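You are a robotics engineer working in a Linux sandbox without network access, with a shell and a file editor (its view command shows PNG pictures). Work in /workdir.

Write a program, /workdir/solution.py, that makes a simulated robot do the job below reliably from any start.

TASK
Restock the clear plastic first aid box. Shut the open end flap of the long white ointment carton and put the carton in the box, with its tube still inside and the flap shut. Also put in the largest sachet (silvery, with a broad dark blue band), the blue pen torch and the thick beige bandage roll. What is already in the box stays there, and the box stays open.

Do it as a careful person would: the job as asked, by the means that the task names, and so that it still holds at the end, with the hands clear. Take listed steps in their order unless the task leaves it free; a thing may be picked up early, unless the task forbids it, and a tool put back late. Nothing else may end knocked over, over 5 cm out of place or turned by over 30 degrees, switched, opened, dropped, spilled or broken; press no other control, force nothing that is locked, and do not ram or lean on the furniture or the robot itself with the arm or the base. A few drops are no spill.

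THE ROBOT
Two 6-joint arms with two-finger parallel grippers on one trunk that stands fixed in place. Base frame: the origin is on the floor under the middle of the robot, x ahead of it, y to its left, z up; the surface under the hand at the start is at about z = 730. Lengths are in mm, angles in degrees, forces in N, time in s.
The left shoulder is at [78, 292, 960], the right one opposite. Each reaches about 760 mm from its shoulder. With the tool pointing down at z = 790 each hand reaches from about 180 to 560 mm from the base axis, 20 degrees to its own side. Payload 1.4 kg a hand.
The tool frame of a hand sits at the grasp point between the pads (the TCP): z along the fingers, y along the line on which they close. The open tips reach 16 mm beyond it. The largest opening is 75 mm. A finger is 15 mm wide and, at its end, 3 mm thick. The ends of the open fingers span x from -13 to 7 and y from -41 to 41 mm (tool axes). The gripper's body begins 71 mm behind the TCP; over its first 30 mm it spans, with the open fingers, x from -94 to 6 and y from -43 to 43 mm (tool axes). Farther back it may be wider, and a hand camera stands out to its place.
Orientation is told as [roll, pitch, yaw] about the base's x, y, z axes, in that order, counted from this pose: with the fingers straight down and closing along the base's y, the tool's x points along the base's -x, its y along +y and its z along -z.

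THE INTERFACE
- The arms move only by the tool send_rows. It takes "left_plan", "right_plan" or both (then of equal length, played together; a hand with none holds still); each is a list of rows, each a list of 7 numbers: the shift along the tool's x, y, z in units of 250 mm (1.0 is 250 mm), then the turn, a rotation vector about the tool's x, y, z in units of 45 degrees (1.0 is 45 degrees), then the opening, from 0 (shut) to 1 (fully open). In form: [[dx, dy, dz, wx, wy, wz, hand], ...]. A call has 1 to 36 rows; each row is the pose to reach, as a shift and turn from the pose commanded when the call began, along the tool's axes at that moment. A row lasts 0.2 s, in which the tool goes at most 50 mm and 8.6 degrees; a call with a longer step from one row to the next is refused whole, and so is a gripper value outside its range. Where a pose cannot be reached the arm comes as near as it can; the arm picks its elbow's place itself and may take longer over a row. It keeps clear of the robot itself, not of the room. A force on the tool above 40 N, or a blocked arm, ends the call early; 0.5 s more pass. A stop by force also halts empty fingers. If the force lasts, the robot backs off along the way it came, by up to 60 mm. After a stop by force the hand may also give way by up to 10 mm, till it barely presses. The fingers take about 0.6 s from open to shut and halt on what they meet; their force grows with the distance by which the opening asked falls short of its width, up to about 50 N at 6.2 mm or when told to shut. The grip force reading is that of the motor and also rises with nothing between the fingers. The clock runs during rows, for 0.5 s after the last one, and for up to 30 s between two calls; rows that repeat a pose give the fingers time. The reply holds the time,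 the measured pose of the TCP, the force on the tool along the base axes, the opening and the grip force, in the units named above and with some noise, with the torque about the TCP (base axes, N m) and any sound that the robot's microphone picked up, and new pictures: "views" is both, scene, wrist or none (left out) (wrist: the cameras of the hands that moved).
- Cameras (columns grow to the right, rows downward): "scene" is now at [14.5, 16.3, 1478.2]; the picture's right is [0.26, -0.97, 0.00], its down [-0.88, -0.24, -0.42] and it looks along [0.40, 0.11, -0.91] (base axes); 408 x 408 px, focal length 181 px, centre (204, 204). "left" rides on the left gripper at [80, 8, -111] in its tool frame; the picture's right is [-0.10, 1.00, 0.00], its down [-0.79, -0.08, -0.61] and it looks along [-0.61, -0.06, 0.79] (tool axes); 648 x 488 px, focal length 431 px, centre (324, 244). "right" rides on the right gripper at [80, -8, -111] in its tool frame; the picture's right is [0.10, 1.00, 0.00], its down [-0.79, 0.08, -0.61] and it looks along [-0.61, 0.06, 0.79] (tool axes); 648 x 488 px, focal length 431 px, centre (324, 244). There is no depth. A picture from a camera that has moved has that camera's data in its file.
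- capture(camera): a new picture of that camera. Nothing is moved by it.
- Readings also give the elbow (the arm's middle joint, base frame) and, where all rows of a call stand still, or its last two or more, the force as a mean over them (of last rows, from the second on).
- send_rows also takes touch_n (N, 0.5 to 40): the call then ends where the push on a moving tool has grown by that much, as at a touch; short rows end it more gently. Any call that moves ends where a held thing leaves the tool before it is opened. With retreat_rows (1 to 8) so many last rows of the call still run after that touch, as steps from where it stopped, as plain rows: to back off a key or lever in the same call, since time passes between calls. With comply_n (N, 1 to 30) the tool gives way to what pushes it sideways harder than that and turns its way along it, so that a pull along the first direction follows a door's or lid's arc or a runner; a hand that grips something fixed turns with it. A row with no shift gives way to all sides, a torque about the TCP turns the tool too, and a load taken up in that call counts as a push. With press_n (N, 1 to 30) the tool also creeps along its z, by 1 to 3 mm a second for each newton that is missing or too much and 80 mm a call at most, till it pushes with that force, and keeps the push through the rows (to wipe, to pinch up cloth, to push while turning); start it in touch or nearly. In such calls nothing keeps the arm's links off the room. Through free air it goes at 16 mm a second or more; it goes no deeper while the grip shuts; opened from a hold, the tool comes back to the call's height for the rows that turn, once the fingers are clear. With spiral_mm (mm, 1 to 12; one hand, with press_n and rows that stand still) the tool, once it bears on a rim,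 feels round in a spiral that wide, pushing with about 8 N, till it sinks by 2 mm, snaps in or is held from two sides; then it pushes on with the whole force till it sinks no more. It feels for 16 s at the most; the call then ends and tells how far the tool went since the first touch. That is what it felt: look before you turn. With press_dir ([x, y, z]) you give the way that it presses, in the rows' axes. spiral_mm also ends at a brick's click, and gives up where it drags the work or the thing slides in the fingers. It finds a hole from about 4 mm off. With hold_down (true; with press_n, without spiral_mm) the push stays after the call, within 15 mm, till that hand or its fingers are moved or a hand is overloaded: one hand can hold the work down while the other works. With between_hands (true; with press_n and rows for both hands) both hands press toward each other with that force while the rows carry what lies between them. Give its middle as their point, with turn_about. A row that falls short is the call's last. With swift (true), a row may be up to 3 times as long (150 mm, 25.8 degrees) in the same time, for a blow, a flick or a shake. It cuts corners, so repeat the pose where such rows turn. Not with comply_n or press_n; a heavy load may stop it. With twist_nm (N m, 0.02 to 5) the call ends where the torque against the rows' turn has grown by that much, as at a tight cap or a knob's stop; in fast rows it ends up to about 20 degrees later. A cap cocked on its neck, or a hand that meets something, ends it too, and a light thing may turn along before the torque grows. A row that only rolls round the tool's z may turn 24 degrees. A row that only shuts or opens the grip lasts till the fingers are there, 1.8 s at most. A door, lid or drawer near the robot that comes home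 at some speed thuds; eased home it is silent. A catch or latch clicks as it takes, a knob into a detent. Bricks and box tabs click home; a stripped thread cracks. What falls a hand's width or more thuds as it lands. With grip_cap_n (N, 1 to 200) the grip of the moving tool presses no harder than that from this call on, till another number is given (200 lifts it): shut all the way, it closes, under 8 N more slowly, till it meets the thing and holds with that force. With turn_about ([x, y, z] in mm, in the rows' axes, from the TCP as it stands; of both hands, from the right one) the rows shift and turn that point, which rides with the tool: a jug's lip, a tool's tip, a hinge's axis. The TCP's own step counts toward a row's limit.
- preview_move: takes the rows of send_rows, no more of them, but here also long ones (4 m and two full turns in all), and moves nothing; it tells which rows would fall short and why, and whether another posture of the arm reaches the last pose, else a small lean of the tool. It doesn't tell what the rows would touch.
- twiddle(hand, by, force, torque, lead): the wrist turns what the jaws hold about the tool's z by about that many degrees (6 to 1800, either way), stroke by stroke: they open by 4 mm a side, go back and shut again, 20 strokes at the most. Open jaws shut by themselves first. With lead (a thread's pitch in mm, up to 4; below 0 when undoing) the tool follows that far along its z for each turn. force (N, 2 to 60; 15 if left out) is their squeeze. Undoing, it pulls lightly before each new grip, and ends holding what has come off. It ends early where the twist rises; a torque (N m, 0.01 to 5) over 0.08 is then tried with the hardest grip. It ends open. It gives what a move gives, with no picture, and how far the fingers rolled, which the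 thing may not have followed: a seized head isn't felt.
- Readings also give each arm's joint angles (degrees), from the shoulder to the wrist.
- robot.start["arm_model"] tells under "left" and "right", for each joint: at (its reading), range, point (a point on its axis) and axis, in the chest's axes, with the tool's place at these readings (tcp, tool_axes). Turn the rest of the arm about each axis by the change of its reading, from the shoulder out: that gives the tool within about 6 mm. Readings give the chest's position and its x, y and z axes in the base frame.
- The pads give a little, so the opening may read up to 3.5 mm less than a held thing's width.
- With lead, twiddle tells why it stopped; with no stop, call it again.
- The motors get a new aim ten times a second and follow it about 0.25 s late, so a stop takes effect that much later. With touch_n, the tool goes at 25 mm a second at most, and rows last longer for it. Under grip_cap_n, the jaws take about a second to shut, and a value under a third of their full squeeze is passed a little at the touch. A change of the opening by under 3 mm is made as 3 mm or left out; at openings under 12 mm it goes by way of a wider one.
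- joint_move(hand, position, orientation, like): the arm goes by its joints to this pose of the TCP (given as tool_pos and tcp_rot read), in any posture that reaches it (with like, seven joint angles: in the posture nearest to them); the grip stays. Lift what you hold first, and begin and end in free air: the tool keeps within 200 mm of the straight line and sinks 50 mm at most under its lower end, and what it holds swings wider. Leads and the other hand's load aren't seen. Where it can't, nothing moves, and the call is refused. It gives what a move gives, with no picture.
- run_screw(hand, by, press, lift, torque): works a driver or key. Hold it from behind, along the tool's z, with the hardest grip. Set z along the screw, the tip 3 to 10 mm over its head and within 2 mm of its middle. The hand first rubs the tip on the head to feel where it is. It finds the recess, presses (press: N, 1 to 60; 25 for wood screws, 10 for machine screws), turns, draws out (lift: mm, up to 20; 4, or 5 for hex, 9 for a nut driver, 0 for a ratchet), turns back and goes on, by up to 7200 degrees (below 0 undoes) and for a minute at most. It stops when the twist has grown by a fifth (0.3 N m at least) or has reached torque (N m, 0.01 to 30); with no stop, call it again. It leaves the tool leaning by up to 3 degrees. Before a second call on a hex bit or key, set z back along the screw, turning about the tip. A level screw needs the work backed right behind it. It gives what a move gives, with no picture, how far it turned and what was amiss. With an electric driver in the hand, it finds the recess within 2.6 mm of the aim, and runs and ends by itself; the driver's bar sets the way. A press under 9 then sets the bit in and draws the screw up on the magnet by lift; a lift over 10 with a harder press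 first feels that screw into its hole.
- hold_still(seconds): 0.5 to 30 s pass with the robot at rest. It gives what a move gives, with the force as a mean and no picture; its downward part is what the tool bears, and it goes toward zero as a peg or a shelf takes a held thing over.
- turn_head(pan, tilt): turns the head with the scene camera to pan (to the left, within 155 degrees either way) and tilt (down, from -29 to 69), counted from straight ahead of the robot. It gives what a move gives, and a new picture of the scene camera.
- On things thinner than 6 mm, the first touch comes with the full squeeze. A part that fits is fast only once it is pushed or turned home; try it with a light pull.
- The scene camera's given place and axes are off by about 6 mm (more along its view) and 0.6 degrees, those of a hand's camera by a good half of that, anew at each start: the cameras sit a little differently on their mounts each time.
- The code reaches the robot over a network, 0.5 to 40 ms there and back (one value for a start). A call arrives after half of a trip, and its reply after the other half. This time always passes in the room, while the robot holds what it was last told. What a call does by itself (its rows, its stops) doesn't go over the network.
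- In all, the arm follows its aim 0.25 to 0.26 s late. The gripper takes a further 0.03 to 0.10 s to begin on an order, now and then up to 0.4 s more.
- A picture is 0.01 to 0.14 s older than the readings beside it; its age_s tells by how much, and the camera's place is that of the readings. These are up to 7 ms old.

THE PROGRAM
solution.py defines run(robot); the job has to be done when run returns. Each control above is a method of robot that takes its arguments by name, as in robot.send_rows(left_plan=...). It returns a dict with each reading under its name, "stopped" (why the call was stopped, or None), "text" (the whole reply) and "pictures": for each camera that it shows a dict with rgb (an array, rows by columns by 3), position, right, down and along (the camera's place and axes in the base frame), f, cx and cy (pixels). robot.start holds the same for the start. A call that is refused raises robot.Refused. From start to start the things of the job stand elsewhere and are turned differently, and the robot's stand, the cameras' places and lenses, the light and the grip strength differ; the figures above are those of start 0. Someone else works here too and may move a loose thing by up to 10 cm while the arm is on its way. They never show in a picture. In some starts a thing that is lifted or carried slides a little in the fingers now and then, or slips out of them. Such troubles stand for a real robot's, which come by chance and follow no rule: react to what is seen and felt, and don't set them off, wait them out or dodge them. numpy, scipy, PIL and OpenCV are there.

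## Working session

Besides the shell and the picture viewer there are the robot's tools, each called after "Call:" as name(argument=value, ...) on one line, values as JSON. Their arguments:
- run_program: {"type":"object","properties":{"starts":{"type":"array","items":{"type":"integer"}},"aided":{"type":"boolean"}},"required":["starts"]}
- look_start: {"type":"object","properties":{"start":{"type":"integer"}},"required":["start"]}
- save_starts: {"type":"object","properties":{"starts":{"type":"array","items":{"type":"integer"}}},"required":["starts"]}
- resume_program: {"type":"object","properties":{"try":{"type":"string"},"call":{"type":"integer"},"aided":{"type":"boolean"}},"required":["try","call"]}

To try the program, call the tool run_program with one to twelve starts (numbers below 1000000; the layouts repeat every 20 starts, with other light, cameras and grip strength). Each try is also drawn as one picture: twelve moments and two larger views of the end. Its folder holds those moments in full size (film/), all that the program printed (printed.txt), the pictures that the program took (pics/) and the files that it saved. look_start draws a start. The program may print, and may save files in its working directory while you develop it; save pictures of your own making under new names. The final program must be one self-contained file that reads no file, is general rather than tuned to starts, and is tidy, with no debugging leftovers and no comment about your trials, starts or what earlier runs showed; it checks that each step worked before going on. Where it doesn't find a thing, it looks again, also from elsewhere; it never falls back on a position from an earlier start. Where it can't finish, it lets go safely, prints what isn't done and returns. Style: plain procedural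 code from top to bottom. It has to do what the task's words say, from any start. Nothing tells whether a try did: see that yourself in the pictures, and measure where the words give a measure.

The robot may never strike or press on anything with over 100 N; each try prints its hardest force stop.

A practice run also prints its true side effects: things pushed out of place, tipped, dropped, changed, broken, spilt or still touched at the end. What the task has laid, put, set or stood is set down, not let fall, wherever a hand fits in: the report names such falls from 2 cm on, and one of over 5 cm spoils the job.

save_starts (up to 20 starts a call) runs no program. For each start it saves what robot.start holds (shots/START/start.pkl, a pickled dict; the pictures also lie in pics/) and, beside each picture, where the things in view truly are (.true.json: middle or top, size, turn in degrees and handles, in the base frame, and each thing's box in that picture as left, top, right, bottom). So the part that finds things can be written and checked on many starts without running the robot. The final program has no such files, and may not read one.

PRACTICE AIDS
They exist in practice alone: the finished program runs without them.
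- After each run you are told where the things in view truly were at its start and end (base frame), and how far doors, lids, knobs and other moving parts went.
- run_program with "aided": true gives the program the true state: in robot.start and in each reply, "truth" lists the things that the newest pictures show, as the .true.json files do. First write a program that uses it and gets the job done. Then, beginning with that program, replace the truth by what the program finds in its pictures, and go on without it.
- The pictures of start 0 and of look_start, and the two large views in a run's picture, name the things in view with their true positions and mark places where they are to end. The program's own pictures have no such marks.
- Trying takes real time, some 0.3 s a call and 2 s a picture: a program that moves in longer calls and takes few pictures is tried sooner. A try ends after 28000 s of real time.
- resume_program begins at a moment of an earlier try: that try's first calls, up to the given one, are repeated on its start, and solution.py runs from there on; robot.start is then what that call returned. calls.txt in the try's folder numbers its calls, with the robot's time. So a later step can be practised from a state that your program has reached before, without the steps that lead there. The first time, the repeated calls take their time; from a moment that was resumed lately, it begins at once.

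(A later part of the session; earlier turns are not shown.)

```bash
cd /workdir && cat src/90_job.py; cat dev/trace.py dev/mk.sh dev/build.sh
```

```text
# ---------------------------------------------------------------- taking and setting down

def go_above(bot, hand, pose, load=None):
    joints = motor_angles(bot["arms"][hand], pose)
    if joints is None:
        raise Trouble("a pose is out of reach")
    travel(bot, hand, joints, load, 38.0 if load is None else 26.0)


def rise(bot, hand, height=HOVER, stride=15.0):
    """Draw a hand straight out of where it is, as high as the arm allows up to a height."""
    pose, backed, hover = way_out(pose_of(bot, hand), height)
    if pose[0][2] < height - 15:
        ways = [[backed, between(backed, hover, part)] for part in (1, 0.7, 0.4, 0)] + [[between(pose, backed, 0.5)]]
        paths = (line(bot["arms"][hand], joints_of(bot, hand), goals, stride) for goals in ways)
        must(play(bot, hand, next(filter(None, paths), [])))


def lower(bot, hand, goals, sink=0.0):
    """Go down through some poses in small steps, and sink on by so much, unless the hand bears on something before.

    Tells how far above the last pose it has stopped.
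    """
    def there(step):
        push = bot["reply"][hand + "_wrist_force"][2]
        return push > (4.8 if step[2] > -3.5 else 9.0) or pose_of(bot, hand)[0][2] < goals[-1][0][2] - sink + 2

    slide(bot, hand, goals + [shifted(goals[-1], -(sink + 12) * UP)], 3.0, 2, there)
    return pose_of(bot, hand)[0][2] - goals[-1][0][2]


def watch(bot, hand, kind):
    """Look from close by whether a thing still lies at its place. Gives the small shift across it that this look shows.

    The look is not trusted once the thing has twice been found at its old place after all.
    """
    known = bot["places"][kind]
    place = track([look(bot, hand)], guise(bot, kind), known)
    if place is not None:
        return known[1] @ (local(known, place[0]) * [0, 1, 0])
    if bot["repeats"] < 2:
        raise Trouble("the " + kind + " is no longer where it was")
    return np.zeros(3)


def holds(bot, hand, kind):
    least, most = THINGS[kind]["held"]
    return least < bot["reply"][hand + "_width"] < most and bot["reply"][hand + "_finger_force"] > 1.2


def take(bot, hand, kind, grip):
    """Bring the open fingers down round a thing, watching it on the way, and shut them.

    The sachet is pinched up into a fold while they press on it.
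    """
    thing, (_, backed, hover) = THINGS[kind], way_out(grip, HOVER)
    park(bot, other(hand))
    bot["arms"][hand]["opening"] = thing["gap"]
    go_above(bot, hand, hover)
    settle(bot, hand, shifted(backed, 8 * UP), 4.0)
    shift = watch(bot, hand, kind)
    bot["places"][kind], backed, grip = (shifted(pose, shift) for pose in (bot["places"][kind], backed, grip))
    settle(bot, hand, backed)
    if thing["size"][2] < 22:
        lower(bot, hand, [between(backed, grip, 0.25)])
    watch(bot, hand, kind)
    if lower(bot, hand, [grip], thing["sink"]) > 11:
        raise Trouble("the fingers met something beside the " + kind)
    watch(bot, hand, kind)
    hold(bot, hand, 1.0 if kind == "sachet" else 0.0, grip_cap_n=thing["force"])
    hold(bot, hand, bot["arms"][hand]["opening"], rows=2)
    if not holds(bot, hand, kind):
        raise Trouble("the fingers missed the " + kind)


def pick_up(bot, hand, kind, grip):
    """Take a thing and lift it. Gives its pose in the hand."""
    take(bot, hand, kind, grip)
    grasp = compose(invert(pose_of(bot, hand)), bot["places"][kind])
    grasp = shifted(grasp, [0, -apply(grasp, [0, 0, THINGS[kind]["size"][2] / 2])[1], 0])
    bot["held"], bot["lifted"] = (hand, kind, grasp), True
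    rise(bot, hand, carrying_height(kind, grasp, grip[1]), 10)
    return grasp


def release(bot, hand, kind):
    hold(bot, hand, max(THINGS[kind]["loose"], bot["reply"][hand + "_width"] + 7), rows=3)
    bot["held"] = None
    rise(bot, hand)


def set_down(bot, pose, sink=0.0):
    """Carry the held thing to where the hand has a pose, lower it till it rests, and let go."""
    hand, kind, grasp = bot["held"]
    if pose is None:
        raise Trouble("there is no place for the " + kind + " as it is held")
    _, backed, hover = way_out(pose, carrying_height(kind, grasp, pose[1]))
    go_above(bot, hand, hover, placed(grasp, thing_balls(kind)))
    settle(bot, hand, between(hover, backed, 0.4), 3.0, 10)
    if not holds(bot, hand, kind):
        raise Trouble("the " + kind + " has slipped")
    if lower(bot, hand, [backed, pose], sink) > 42:
        raise Trouble("the " + kind + " met something on its way down")
    bot["places"][kind] = compose(pose_of(bot, hand), grasp)
    release(bot, hand, kind)


def clear_hands(bot):
    """Lay back what is still held, or note where it was lost; then open the fingers and lift both hands."""
    if bot["held"]:
        hand, kind, grasp = bot["held"]
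        if holds(bot, hand, kind):
            rise(bot, hand, carrying_height(kind, grasp, pose_of(bot, hand)[1]))
            set_down(bot, plan_lay(bot, hand, kind, grasp, [bot["places"][kind], bot["clearing"]]), 5)
        else:
            bot["places"][kind], bot["held"] = compose(pose_of(bot, hand), grasp), None
    for hand in HANDS:
        if bot["arms"][hand]["opening"] < 2:
            hold(bot, hand, bot["reply"][hand + "_width"] + 14, rows=3)
        rise(bot, hand)


# ---------------------------------------------------------------- the job

def fetch(bot, kind):
    """Move a thing that lies awkwardly to the clearing where the carton lay at first."""
    place, goals = bot["places"][kind], [compose(bot["clearing"], flat_pose(0, 0, 0, yaw)) for yaw in (0, 180, 90, 270)]
    for daring in (1.0, 1.3, 1.6, 2.0):
        options = [(cost, hand, grip) for hand in HANDS for grip, cost in zip(*grips_on(bot, hand, kind, place, daring))]
        for cost, hand, grip in sorted(options, key=lambda option: option[0]):
            if cost < np.inf and plan_lay(bot, hand, kind, compose(invert(grip), place), goals):
                set_down(bot, plan_lay(bot, hand, kind, pick_up(bot, hand, kind, grip), goals), 5)
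                return
    raise Trouble("no hand can get at the " + kind)


def fold_flap(bot, hand, way):
    """Lead the shut fingers along a way round the flap's hinge and push on till it clicks."""
    inward = bot["places"]["carton"][1] @ [-1, 0, 0]
    hold(bot, hand, 0, grip_cap_n=8)
    go_above(bot, hand, way[0])
    settle(bot, hand, way[1], 1.5)
    slide(bot, hand, way[2:] + [shifted(way[-1], 20 * inward)], 3.0, 2, lambda _: "click" in bot["reply"]["text"])
    slide(bot, hand, [shifted(way[-1], 6 * UP - 18 * inward)])
    rise(bot, hand)


def shut_flap(bot):
    """One hand holds the carton on the table while the other folds its flap in."""
    known = bot["places"]["carton"]
    hand, grip, way = plan_flap(bot, known)
    if hand is None:
        fetch(bot, "carton")
        return
    take(bot, hand, "carton", grip)
    fold_flap(bot, other(hand), [shifted(pose, bot["places"]["carton"][0] - known[0]) for pose in way])
    release(bot, hand, "carton")


def stow(bot, kind):
    """Take a thing from the table and lay it in the box."""
    hand, grip, _ = plan_take(bot, kind, bot["places"][kind])
    if hand is None:
        fetch(bot, kind)
    else:
        set_down(bot, plan_put(bot, hand, kind, pick_up(bot, hand, kind, grip))[0])


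def has_arrived(bot, kind):
    """Look whether a thing that has left the hand lies in the box, and follow the box if that has shifted.

    Of the torch it also notes where, since its key must not be touched.
    """
    before, bot["box view"] = bot["box view"], look_again(bot, bot["box view"])
    (inside, walls), bot["lifted"] = changes(before, bot["box view"], bot["places"]["box"]), False
    if walls > 750 and seek(bot, "box"):
        bot["box view"] = look_down(bot, bot["places"]["box"])
    if inside < 500 or not over_box(bot, kind, 0 if walls > 750 else 40):
        return False
    if kind == "torch":
        bot["places"][kind] = find([bot["box view"]], kind, laid_flat(bot["places"][kind], TABLE + 36), 70) or bot["places"][kind]
    return True


def locate(bot, kind):
    """Look where a thing lies on the table now, and of the carton whether its flap is shut. Tells whether it was found."""
    for sought in (False, True):
        if seek(bot, kind) if sought else kind in bot["places"] and not over_box(bot, kind):
            view = look_down(bot, bot["places"][kind])
            if spot(bot, [view], kind, bot["places"][kind]) or sought:
                if kind == "carton":
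                    bot["flap shut"] = not flap_stands_out([view], bot["places"][kind])
                return True
    return False


def restock(bot, kind):
    """Work on a thing till it is in the box, looking anew before each step and after each mishap. Tells whether it got there."""
    tried = []
    for _ in range(12):
        try:
            clear_hands(bot)
            if bot["lifted"] and has_arrived(bot, kind):
                return True
            if not locate(bot, kind):
                return False
            step, point = guise(bot, kind), bot["places"][kind][0]
            bot["repeats"] = sum(step == earlier and length(point - there) < 6 for earlier, there in tried)
            tried.append((step, point))
            if step == "open carton":
                shut_flap(bot)
            else:
                stow(bot, kind)
        except (Trouble, bot["robot"].Refused) as trouble:
            print("Looking again, since", trouble)
    return False


def withdraw(bot):
    """Leave both hands empty and clear of the table. What cannot be laid back is set down right where it is."""
    try:
        clear_hands(bot)
    except (Trouble, bot["robot"].Refused):
        if bot["held"]:
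            hand, kind, grasp = bot["held"]
            pose = pose_of(bot, hand)
            lower(bot, hand, [shifted(pose, (TABLE - compose(pose, grasp)[0][2]) * UP)])
            release(bot, hand, kind)
    for hand in HANDS:
        park(bot, hand)


def job(bot):
    for kind in THINGS:
        if kind not in bot["stowed"] and restock(bot, kind):
            bot["stowed"].append(kind)


def run(robot):
    bot = {"robot": robot, "reply": robot.start, "arms": {hand: make_arm(robot.start, hand) for hand in HANDS},
           "places": {}, "stowed": [], "flap shut": False, "held": None, "lifted": False, "repeats": 0}
    try:
        survey(bot)
        job(bot)
        withdraw(bot)
    except (Trouble, robot.Refused) as trouble:
        print("Stopped, since", trouble)
    if not bot["flap shut"]:
        print("Not done: the carton's flap is not shut.")
    for kind in THINGS:
        if kind not in bot["stowed"]:
            print("Not done: the " + kind + " was not seen to arrive in the box.")


# ======== DEV TRACING
import pickle,os,time,sys,builtins
np.set_printoptions(suppress=True,precision=1,linewidth=200)
LOG=open('log.txt','w'); CALLS=[0]; BOT=[None]; VIEWS=[]; FR=[]
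def log(*a): builtins.print(CALLS[0],*a,file=LOG,flush=True)
class Counted:
    def __init__(s,r): s.r=r; s.start=r.start; s.Refused=r.Refused
    def __getattr__(s,n):
        f=getattr(s.r,n)
        def g(**k):
            CALLS[0]+=1; rep=f(**k)
            extra=[l for l in rep.get('text','').split('\n') if l.strip() and not any(l.startswith(k) for k in('clock','left_','right_','chest','head','truth','left joints','right joints'))]
            if n!='capture' and (extra or rep.get('stopped')): log('   TEXT',' | '.join(extra)[:300],rep.get('stopped'))
            return rep
        return g
def P_(p): return None if p is None else '%s %.1f'%(p[0],heading(p[1]))
def wrapf(name,before=None,after=None):
    f=globals()[name]
    def g(*a,**k):
        if before: before(*a,**k)
        r=f(*a,**k)
        if after: after(r,*a,**k)
        return r
    globals()[name]=g
def dump(bot,tag):
    pickle.dump(({k:v for k,v in bot.items() if k!='robot'},CALLS[0]),open('state_%03d_%s.pkl'%(CALLS[0],tag),'wb')); log('== STATE',tag,'clock',bot['reply']['clock'])
def st(bot,hand):
    r=bot['reply']; return '%s tcp %s F %s w %.1f g %.1f'%(hand[0],pose_of(bot,hand)[0],np.array(r[hand+'_wrist_force']),r[hand+'_width'],r[hand+'_finger_force'])
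def keep(r,bot,hand):
    VIEWS.append(dict({k:v for k,v in r.items() if k not in('rgb',)},call=CALLS[0],places=dict(bot['places']),stowed=list(bot['stowed']),held=bot['held'],shut=bot['flap shut']))
    VIEWS[-1]['free']=cv2.imencode('.png',r['free'])[1]
wrapf('look',after=keep); refine_=refine
wrapf('locate',before=lambda bot,kind:dump(bot,kind),after=lambda r,bot,kind:log(' located',kind,r,'shut',bot['flap shut']))
wrapf('flap_stands_out',after=lambda r,views,c:log('  flapdark %.2f'%marks(views, "carton", compose(c, flat_pose(73, 0, 25, 0)), (9, 11), 1.0)[0][..., 0].mean(axis=0).max(),local(c,views[0]['pose'][0])))
wrapf('refine',after=lambda r,views,kind,place:log('  refine',kind,len(views),'fit %.2f'%r[1],P_(r[0]),'d',local(place,r[0][0])[:2]))
wrapf('spot',after=lambda r,bot,views,kind,near=None:log(' spot',kind,r,P_(bot['places'].get(kind))))
wrapf('seek',before=lambda bot,kind:(log(' SEEK',kind),builtins.print('seek',kind,CALLS[0])))
wrapf('level_arms',after=lambda r,bot,*a:log(' level',r,bot['arms']['left']['errors'][-1]))
wrapf('play',after=lambda r,bot,hand,path,*a,**k:path and bot['places'] and pose_of(bot,hand)[0][2]<840 and log('   play',len(path),st(bot,hand),'err',pose_of(bot,hand)[0]-true_pose(bot['arms'][hand],path[-1])[0],r or ''))
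wrapf('hold',after=lambda r,bot,hand,o,*a,**k:log('   hold',o,st(bot,hand)))
wrapf('rise',after=lambda r,bot,hand,*a,**k:log('   rise',st(bot,hand),r or ''))
wrapf('go_above',after=lambda r,bot,hand,*a,**k:log('   above',st(bot,hand)))
wrapf('plan_take',after=lambda r,bot,kind,place:log(' plan_take',kind,r[0],r[0] and turn_of(place[1].T@r[1][1]@FINGERS_DOWN.T),'%.1f'%r[2]))
wrapf('changes',after=lambda r,*a:(log(' changed',*map(int,r)),r[0]<800 and builtins.print('changed',r,CALLS[0])))
wrapf('lower',after=lambda r,bot,hand,*a:log('   lower %.1f'%r,st(bot,hand)))
wrapf('play',after=lambda r,bot,hand,*a,**k:FR.append((CALLS[0],hand,bot['arms'][hand]['told'],bot['arms'][hand]['lead'],joints_of(bot,hand),bot['reply'][hand+'_wrist_force'])))
wrapf('set_down',before=lambda bot,pose,*a:pose and log(' set_down',P_(compose(invert(bot['places']['box']),compose(pose,bot['held'][2]))),'tilt %.0f'%np.degrees(np.arccos(np.clip(compose(pose,bot['held'][2])[1][2,2],-1,1)))))
wrapf('track',after=lambda r,views,kind,place:log('  TRACK',kind,'fit %.2f'%refine_(views,kind,place)[1],r and 'd %s %.1f'%(local(place,r[0])[:2],wrap(heading(r[1])-heading(place[1])))))
def print(*a): builtins.print(*a,CALLS[0]); log('PRINT',*a)
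_run=run
RESUME=os.environ.get('X') or None
def run(robot):
    robot=Counted(robot)
    try:
        if RESUME:
            bot,CALLS[0]=pickle.load(open(RESUME,'rb')); bot['robot']=robot; bot['reply']=robot.start
            job(bot); withdraw(bot); print('stowed',bot['stowed'])
        else: _run(robot)
    except Trouble as t: print('GAVE UP',t)
    finally:
        pickle.dump(VIEWS,open('views.pkl','wb')); pickle.dump(FR,open('fr.pkl','wb'))
#!/bin/bash
# mk.sh [state.pkl]: traced build, optionally resuming from a dumped state
cd /workdir; cat src/*.py dev/trace.py > solution.py
[ -n "$1" ] && echo "RESUME='/workdir/$1'" >> solution.py
python3 -m py_compile solution.py && wc -l solution.py
#!/bin/bash
# build.sh [extra]: concatenate the sources (and a dev file) into solution.py
cd /workdir; cat src/*.py "$@" > solution.py; python3 -m py_compile solution.py && wc -l solution.py
```

```bash
cd /workdir && cat src/50_find.py src/60_survey.py src/80_flap.py
```

```text
# ---------------------------------------------------------------- finding things

# How a thing looks from above, at a level over its foot. Each patch is (x from, x to, y from, y to) in the thing's own axes
# with its (darkness, blueness, greenness) against the table, or None for a part that is not judged.
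# Darkness wider than span counts as shadow. A fit under least is no find. flipped is where a fit the wrong way round puts it.
CARTON_TOP = [((-68, 64, -14, 17), (0, 0, 0)), ((-59, 59, -3.6, 7.9), (0.7, 0.17, 0)), ((-40, 29, -1.6, 5.9), (0.42, 0.04, 0)),
              ((39, 54, -1, 5), (0.42, 0.07, 0)), ((-43, 5, 10, 13.5), (0.2, 0, 0)), ((26, 56, 10, 14), (0.25, 0, 0))]
LOOKS = {
    "open carton": {"level": 25, "span": 20, "weights": (1, 1.5, 1.5), "least": 0.53,
                    "patches": [((59, 84, -14, 14), (0, 0, 0)), ((66.5, 76.4, -14, 14), (0.57, 0.16, 0))] + CARTON_TOP},
    "carton": {"level": 25, "span": 20, "weights": (1, 1.5, 1.5), "least": 0.53, "patches": CARTON_TOP},
    "sachet": {"level": 2, "flipped": (-5, -49), "weights": (1, 1, 2), "least": 0.62,
               "patches": [((-56, 56, -39, 33), (0.06, 0, 0)), ((-42, 50, -12, 28), (0.17, 0.02, 0)), ((-42, -22, -12, 24), (0.28, 0.12, 0)),
                           ((-44.6, 39.5, -31.6, -17.4), (0.62, 0.45, 0.02)), ((-41, 36, -28, -21), (0.42, 0.27, 0.02))]},
    "torch": {"level": 8, "depth": 6, "weights": (0.3, 1, 2), "least": 0.55,
              "patches": [((-90, 90, -20, 20), (0.1, 0, 0)), ((-59, 55, -9, 9), (0.5, 0.7, 0.03)), ((17, 44, -5, 5), None)]},
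    "bandage": {"level": 21, "depth": 13, "weights": (0, 1, 1.5), "least": 0.6,
                "patches": [((-52, 52, -35, 35), (0, 0, 0)), ((-39, 39, -22, 22), (0, -0.31, 0.07))]},
    "box": {"level": 9, "weights": (1, 0, 0), "least": 0.4,
            "patches": [((-100, 100, -139, 139), (0, 0, 0)), ((-85, 85, -112, 112), (0.9, 0, 0)), ((-73, 73, -124, 124), (0.9, 0, 0)),
                        ((-73, 73, -112, 112), None)]},
}


def table_white(view):
    pixels = view["rgb"][view["free"] > 0][::7].astype(np.float32)
    grey = pixels.mean(axis=1)
    low, high = np.percentile(grey, [55, 90])
    return np.maximum(np.median(pixels[(grey >= low) & (grey <= high)], axis=0), 1)


def marks_of(view, kind, frame, half, scale):
    """A plan of how dark, blue and green each point is against the table, and how steeply the view sees it."""
    eye = local(frame, view["pose"][0])
    plan, seen = plan_of(view, cv2.GaussianBlur(view["rgb"], (0, 0), view["f"] / eye[2]), frame, half, scale)
    plan = plan / view["white"]
    grey = plan.mean(axis=2) * seen
    if kind == "box":
        dark = np.clip((0.45 - grey) / 0.25, 0, 1)
    else:
        ground = cv2.morphologyEx(grey, cv2.MORPH_CLOSE, np.ones((int(LOOKS[kind].get("span", 36) * scale) | 1,) * 2))
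        dark = 1 - (grey + 0.02) / (ground + 0.02)
    red, green, blue = np.log(plan + 0.08).transpose(2, 0, 1)
    x, y = np.meshgrid(np.arange(grey.shape[1]) / scale - half[0], half[1] - np.arange(grey.shape[0]) / scale)
    steep = (eye[2] ** 2 / ((x - eye[0]) ** 2 + (y - eye[1]) ** 2 + eye[2] ** 2)) ** 3
    return np.dstack([dark, blue - red, green - (red + blue) / 2]), seen * steep


def marks(views, kind, frame, half, scale):
    """The marks pooled over some views, and what they saw. A thing with depth has its tint both above and below the frame."""
    total, weight, depth = 0.0, 0.0, LOOKS[kind].get("depth", 0) * UP
    for view in views:
        plan, steep = marks_of(view, kind, shifted(frame, depth), half, scale)
        if depth.any():
            under, also = marks_of(view, kind, shifted(frame, -depth), half, scale)
            plan, steep = np.where(np.abs(under[..., 1:2]) < np.abs(plan[..., 1:2]), under, plan), np.minimum(steep, also)
        total, weight = total + plan * steep[..., None], weight + steep
    return total / (weight[..., None] + 1e-4) * LOOKS[kind]["weights"], weight > 1e-3


def stencil(kind, scale):
    """A thing's look as a square image: its three marks, and how much each point is judged."""
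    patches = LOOKS[kind]["patches"]
    reach = int(np.ceil(scale * max(np.hypot(np.abs(box[:2]).max(), np.abs(box[2:]).max()) for box, _ in patches)))
    steps = np.arange(-reach, reach + 1)
    image = np.zeros((len(steps), len(steps), 4), np.float32)
    for (x0, x1, y0, y1), values in patches:
        across = np.clip(np.minimum(steps - x0 * scale, x1 * scale - steps) + 0.5, 0, 1)
        down = np.clip(np.minimum(-steps - y0 * scale, y1 * scale + steps) + 0.5, 0, 1)
        paint = np.zeros(4) if values is None else np.r_[np.multiply(values, LOOKS[kind]["weights"]), 1]
        image += np.outer(down, across)[..., None] * (paint - image)
    return image


def match(views, kind, frame, half, scale, angles, allowed=None):
    """The best place and turn of a thing within half of a frame's origin: its pose, and how well the part in sight fits."""
    image = stencil(kind, scale)
    reach = len(image) // 2
    plan, seen = marks(views, kind, frame, (half[0] + reach / scale, half[1] + reach / scale), scale)
    stack = np.dstack([2 * plan, -(plan ** 2).sum(axis=2)]).astype(np.float32)
    x, y = np.meshgrid(np.arange(stack.shape[1] - 2 * reach) / scale - half[0], half[1] - np.arange(stack.shape[0] - 2 * reach) / scale)
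    places = apply(frame, np.dstack([x, y, 0 * x]))
    barred = 0 if allowed is None else 9.0 * ~allowed(places)
    best = (None, -np.inf)
    for angle in angles:
        kernel = cv2.warpAffine(image, cv2.getRotationMatrix2D((reach, reach), float(angle), 1), image.shape[:2])
        energy = (kernel[..., :3] ** 2).sum(axis=2)
        in_sight = cv2.matchTemplate(seen.astype(np.float32), energy, cv2.TM_CCORR)
        fits = cv2.matchTemplate(stack, kernel, cv2.TM_CCORR) / np.maximum(in_sight, 0.7 * energy.sum()) - barred
        row, column = np.unravel_index(fits.argmax(), fits.shape)
        if fits[row, column] > best[1]:
            best = ((places[row, column], frame[1] @ about_z(angle)), float(fits[row, column]))
    return best


def refine(views, kind, place):
    """A thing's pose on its foot, very near a place, and how well it fits there."""
    level = LOOKS[kind]["level"] * UP
    pose, fit = match(views, kind, shifted(place, level), (14, 8), 1.5, np.arange(-5, 5.1, 0.5))
    return shifted(pose, -level), fit


def track(views, kind, place):
    """Like refine, but None unless the thing is still there and fits no better some centimetres off."""
    level = LOOKS[kind]["level"] * UP
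    rough = match(views, kind, shifted(place, level), (60, 40), 0.5, range(-12, 13, 4))[0]
    pose, fit = refine(views, kind, place)
    return pose if fit > max(0.2, refine(views, kind, shifted(rough, -level))[1] - 0.1) else None


def find(views, kind, near=None, reach=135, allowed=None):
    """Seek a thing within reach of a place, or else all over the table. Gives its pose on its foot; None where nothing fits."""
    level = LOOKS[kind]["level"]
    middle, half = ((420, 60, TABLE), (320, 540)) if near is None else (near[0], (reach, reach))
    rough = match(views, kind, flat_pose(*(middle + level * UP), 0), half, 0.4, range(0, 360, 5), allowed)[0]
    places = [compose(rough, flat_pose(0, 0, -level, 0)), compose(rough, flat_pose(*LOOKS[kind].get("flipped", (0, 0)), -level, 180))]
    if near is not None and (allowed is None or allowed(near[0])):
        places.append(near)
    pose, fit = max((refine(views, kind, place) for place in places), key=lambda one: one[1])
    return pose if fit > LOOKS[kind]["least"] else None


def flap_stands_out(views, carton):
    """Whether the dark band of the flap shows beyond the carton's end, seen from above."""
    darkness = marks(views, "carton", compose(carton, flat_pose(73, 0, 25, 0)), (9, 11), 1.0)[0][..., 0]
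    return darkness.mean(axis=0).max() > 0.38


def changes(before, after, box):
    """How many square mm look otherwise in a second view from the same place: inside the box, and along its walls."""
    (old, seen), (new, still_seen) = (plan_of(view, cv2.GaussianBlur(view["rgb"], (0, 0), 1.5) / view["white"],
                                              shifted(box, 38 * UP), (90, 129), 1.0) for view in (before, after))
    near = np.ones((9, 9), np.uint8)
    seen = cv2.erode((seen & still_seen).astype(np.uint8), near) > 0
    new = new * np.median(old[seen] / (new[seen] + 0.01), axis=0)
    changed = seen & (np.maximum(new - cv2.dilate(old, near), cv2.erode(old, near) - new).max(axis=2) > 0.12)
    return changed[22:-22, 22:-22].sum(), changed.sum() - changed[14:-14, 14:-14].sum()


def bottle_first(views, box):
    """The box's pose, turned so that the brown bottle in it lies at its -y end."""
    blueness = marks(views, "sachet", shifted(box, 34 * UP), (60, 100), 0.5)[0][..., 1]
    return box if np.percentile(blueness[-32:], 5) < np.percentile(blueness[:32], 5) else compose(box, flat_pose(0, 0, 0, 180))


# ---------------------------------------------------------------- looking round

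# Rows of an overview: the hand's x, its height over the table and its outward lean.
OVERVIEWS = ([(225, 260, 0), (320, 290, 10), (420, 290, 15)], [(260, 330, -8), (370, 330, 25), (440, 220, 30)])


def overview(bot, hand, rows):
    """Pictures of a hand's side of the table from high up."""
    views, columns = [], (340, 110) if hand == "left" else (-230, -40)
    park(bot, other(hand))
    for y, order in zip(columns, (1, -1)):
        for x, height, lean in rows[::order]:
            poses = [(np.array([x - short, y, TABLE + height]), turn([0, -lean, 0]) @ FINGERS_DOWN) for short in (0, 40, 80)]
            reached = [joints for joints in (motor_angles(bot["arms"][hand], pose) for pose in poses) if joints is not None]
            views += look_from(bot, hand, reached[:1])
    return views


def look_from(bot, hand, stations):
    """A picture from each of these joint angles to which there is a free way."""
    views, bot["arms"][hand]["opening"] = [], OPEN
    for joints in stations:
        if route(bot, hand, joints_of(bot, hand), joints) is not None:
            travel(bot, hand, joints)
            views.append(look(bot, hand))
    return views


def look_down(bot, place):
    """A picture of a place on the table, from as steeply above as a hand can take it clear of the box's walls."""
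    walls, point = box_blocks(bot["places"]["box"]), laid_flat(place)[0]

    def cost(joints):
        sight = np.linspace(point + 20 * UP, camera_pose(bot["arms"][hand], joints)[0], 20)
        slant = np.degrees(np.arccos(unit(sight[-1] - sight[0])[2]))
        return slant + max(30 - gap_to(np.c_[sight, np.zeros(20)], walls), 0) + np.abs(joints - joints_of(bot, hand)).sum() / 40

    for distances, hand in itertools.product(((260, 320), (380, 440)), nearest_first(bot, point)):
        park(bot, other(hand))
        for joints in sorted(viewpoints(bot, hand, point, distances, (-25, -12, 0, 15, 30)), key=cost):
            for view in look_from(bot, hand, [joints]):
                return view
    raise Trouble("no hand can look at a place")


def look_again(bot, view):
    """A new picture from where an earlier one was taken."""
    park(bot, other(view["hand"]))
    bot["arms"][view["hand"]]["opening"] = OPEN
    travel(bot, view["hand"], view["joints"])
    return look(bot, view["hand"])


def guise(bot, kind):
    return "open carton" if kind == "carton" and not bot["flap shut"] else kind


def spot(bot, views, kind, near=None):
    """Find a thing in the views, apart from the box and the other things, and note its place. Tells whether it was found."""
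    taken = [block(place, (-90, -129, -50), (90, 129, 99)) if name == "box" else block_of(bot, name, 10)
             for name, place in bot["places"].items() if name != kind and name not in bot["stowed"]]

    def allowed(points):
        return np.all([(np.abs(local(pose, points)) > half)[..., :2].any(axis=-1) for pose, half in taken], axis=0)

    place = find(views, guise(bot, kind), near and laid_flat(near), allowed=allowed if taken and kind != "box" else None)
    if place is not None:
        bot["places"][kind] = bottle_first(views, place) if kind == "box" else place
    return place is not None


def seek(bot, kind):
    """Find a thing anew: from several sides round its last place, then all over the table. Tells whether it was found."""
    last = bot["places"].get(kind)
    for hand in [] if last is None else nearest_first(bot, last[0]):
        park(bot, other(hand))
        views = look_from(bot, hand, most_varied(viewpoints(bot, hand, laid_flat(last)[0], (350, 410)), 3))
        if views and spot(bot, views, kind, last):
            return True
    return any(spot(bot, [view for hand in HANDS for view in overview(bot, hand, rows)], kind) for rows in OVERVIEWS)


def level_arms(bot, views, points):
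    """Raise or lower the whole model so that the print on the carton lies at the carton's height. Tells whether it could."""
    on_top = local(bot["places"]["carton"], points)
    on_top = on_top[(np.abs(on_top - [0, 0, 25]) < [55, 14, 20]).all(axis=1)]
    if len(on_top) < 30:
        return False
    rise = 25 - np.median(on_top[:, 2])
    for arm in bot["arms"].values():
        arm["errors"][-1] += rise
    for view in views:
        view["pose"] = shifted(view["pose"], rise * UP)
    return True


def survey(bot):
    """Look the table over, calibrate both arms on what they see, and note where the things lie."""
    views = []
    for hand in HANDS:
        seen = overview(bot, hand, OVERVIEWS[0])
        fit_mount(bot["arms"][hand], seen)
        views += seen
    calibrate(bot["arms"], views)
    for kind in ("box", "carton"):
        if not spot(bot, views, kind) and not seek(bot, kind):
            raise Trouble("the " + kind + " is not in sight")
    for _ in range(3):
        near = []
        for hand in HANDS[::-1]:
            park(bot, other(hand))
            near += look_from(bot, hand, most_varied(viewpoints(bot, hand, apply(bot["places"]["carton"], [30, 0, 25])), 6))
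        views += near
        points = calibrate(bot["arms"], views)
        if spot(bot, near, "carton", bot["places"]["carton"]) and level_arms(bot, views, points):
            for kind in ("box", "bandage", "torch", "carton", "sachet"):
                spot(bot, views, kind)
            bot["clearing"], bot["box view"] = bot["places"]["carton"], look_down(bot, bot["places"]["box"])
            return
        seek(bot, "carton")
    raise Trouble("the arms could not be calibrated")


# ---------------------------------------------------------------- the carton's flap

HINGE = np.array([59.0, 0.0, 25.0])


def plan_hold(bot, hand, carton):
    """A grip across the carton near its closed end that leans away from the flap, and its cost."""
    opening, blocks, grips, costs = THINGS["carton"]["gap"], obstacles(bot, "carton"), [], []
    for flip, lean, roll in itertools.product((0, 180), (5, 15, 22, 30), (0, -4, 4, -8, 8)):
        grip = standing(turn([roll, 0, 0]) @ turn([0, -lean, 0]) @ about_z(flip) @ FINGERS_DOWN, np.array([-30, 0, 12.5]), 4, 31)
        balls = placed(grip, hand_balls(opening))
        grips.append(compose(carton, grip))
        costs.append((roll / 5) ** 2 + tight(HINGE[0] - (balls[:, 0] + balls[:, 3]).max(), -10, 45) + crowding(grips[-1], opening, blocks))
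    k, cost = cheapest(costs, lambda k: strain(bot, hand, way_out(grips[k], HOVER), opening))
    return None if k is None else grips[k], cost


def flap_way(carton, axes):
    """Poses that lead the foremost corner of the shut fingertips down onto the flap and round its hinge."""
    tips = hand_balls(0)[:8, :3] @ axes.T
    lead = tips[tips[:, 0] < tips[:, 0].min() + 1.5].mean(axis=0)
    lead[0] = tips[:, 0].min()
    radius = min(17, 21 - (lead[2] - tips[:, 2].min()))
    arc = [HINGE + radius * np.array([np.sin(a), 0, -np.cos(a)]) for a in np.radians([100, 75, 50, 25, 10])]
    return [compose(carton, (point - lead, axes)) for point in [arc[0] + [10, 0, 85], arc[0] + [0, 0, 14]] + arc]


def plan_push(bot, hand, carton, others):
    """A way for the shut fingers to fold the flap in, such that their tips touch it before their flanks do, and its cost."""
    blocks, ways, costs = obstacles(bot, "carton"), [], []
    for yaw, lean, sway in itertools.product(range(0, 360, 15), (5, 15, 22, 30, 38, 45), (0, -10, 10, -20, 20, -30, 30)):
        axes = turn([0, lean, 0]) @ turn([sway, 0, 0]) @ about_z(yaw) @ FINGERS_DOWN
        points = hand_balls(0)[:, :3] @ axes.T
        flank = points[(points[:, 2] > points[:8, 2].max() + 8) & (points[:, 2] < points[:8, 2].min() + 30)]
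        behind = (flank[:, 0].min() if len(flank) else -9) - points[:8, 0].min()
        ways.append(flap_way(carton, axes))
        costs.append(tight(behind, 0.5, 2.5) + (lean / 60) ** 2 + (sway / 40) ** 2 + 0.3 * abs(np.sin(np.radians(2 * yaw))))

    def judge(k):
        cost = strain(bot, hand, [shifted(ways[k][-1], carton[1] @ [-12, 0, 0]), ways[k][2], ways[k][0]], 0, others)
        return cost if cost == np.inf else cost + crowding(ways[k][-1], 0, blocks) + crowding(ways[k][2], 0, blocks)

    k, cost = cheapest(costs, judge)
    return None if k is None else ways[k], cost


def plan_flap(bot, carton):
    """Which hand holds the carton and how, and the way of the other one; no hand where they cannot both get at it."""
    plans = []
    for hand in HANDS:
        grip, cost = plan_hold(bot, hand, carton)
        if grip is not None:
            holder = arm_balls(bot["arms"][hand], motor_angles(bot["arms"][hand], grip), 31)
            way, more = plan_push(bot, other(hand), carton, holder)
            plans += [(cost + more, hand, grip, way)] if way else []
    return min(plans, key=lambda plan: plan[0])[1:] if plans else (None, None, None)
```

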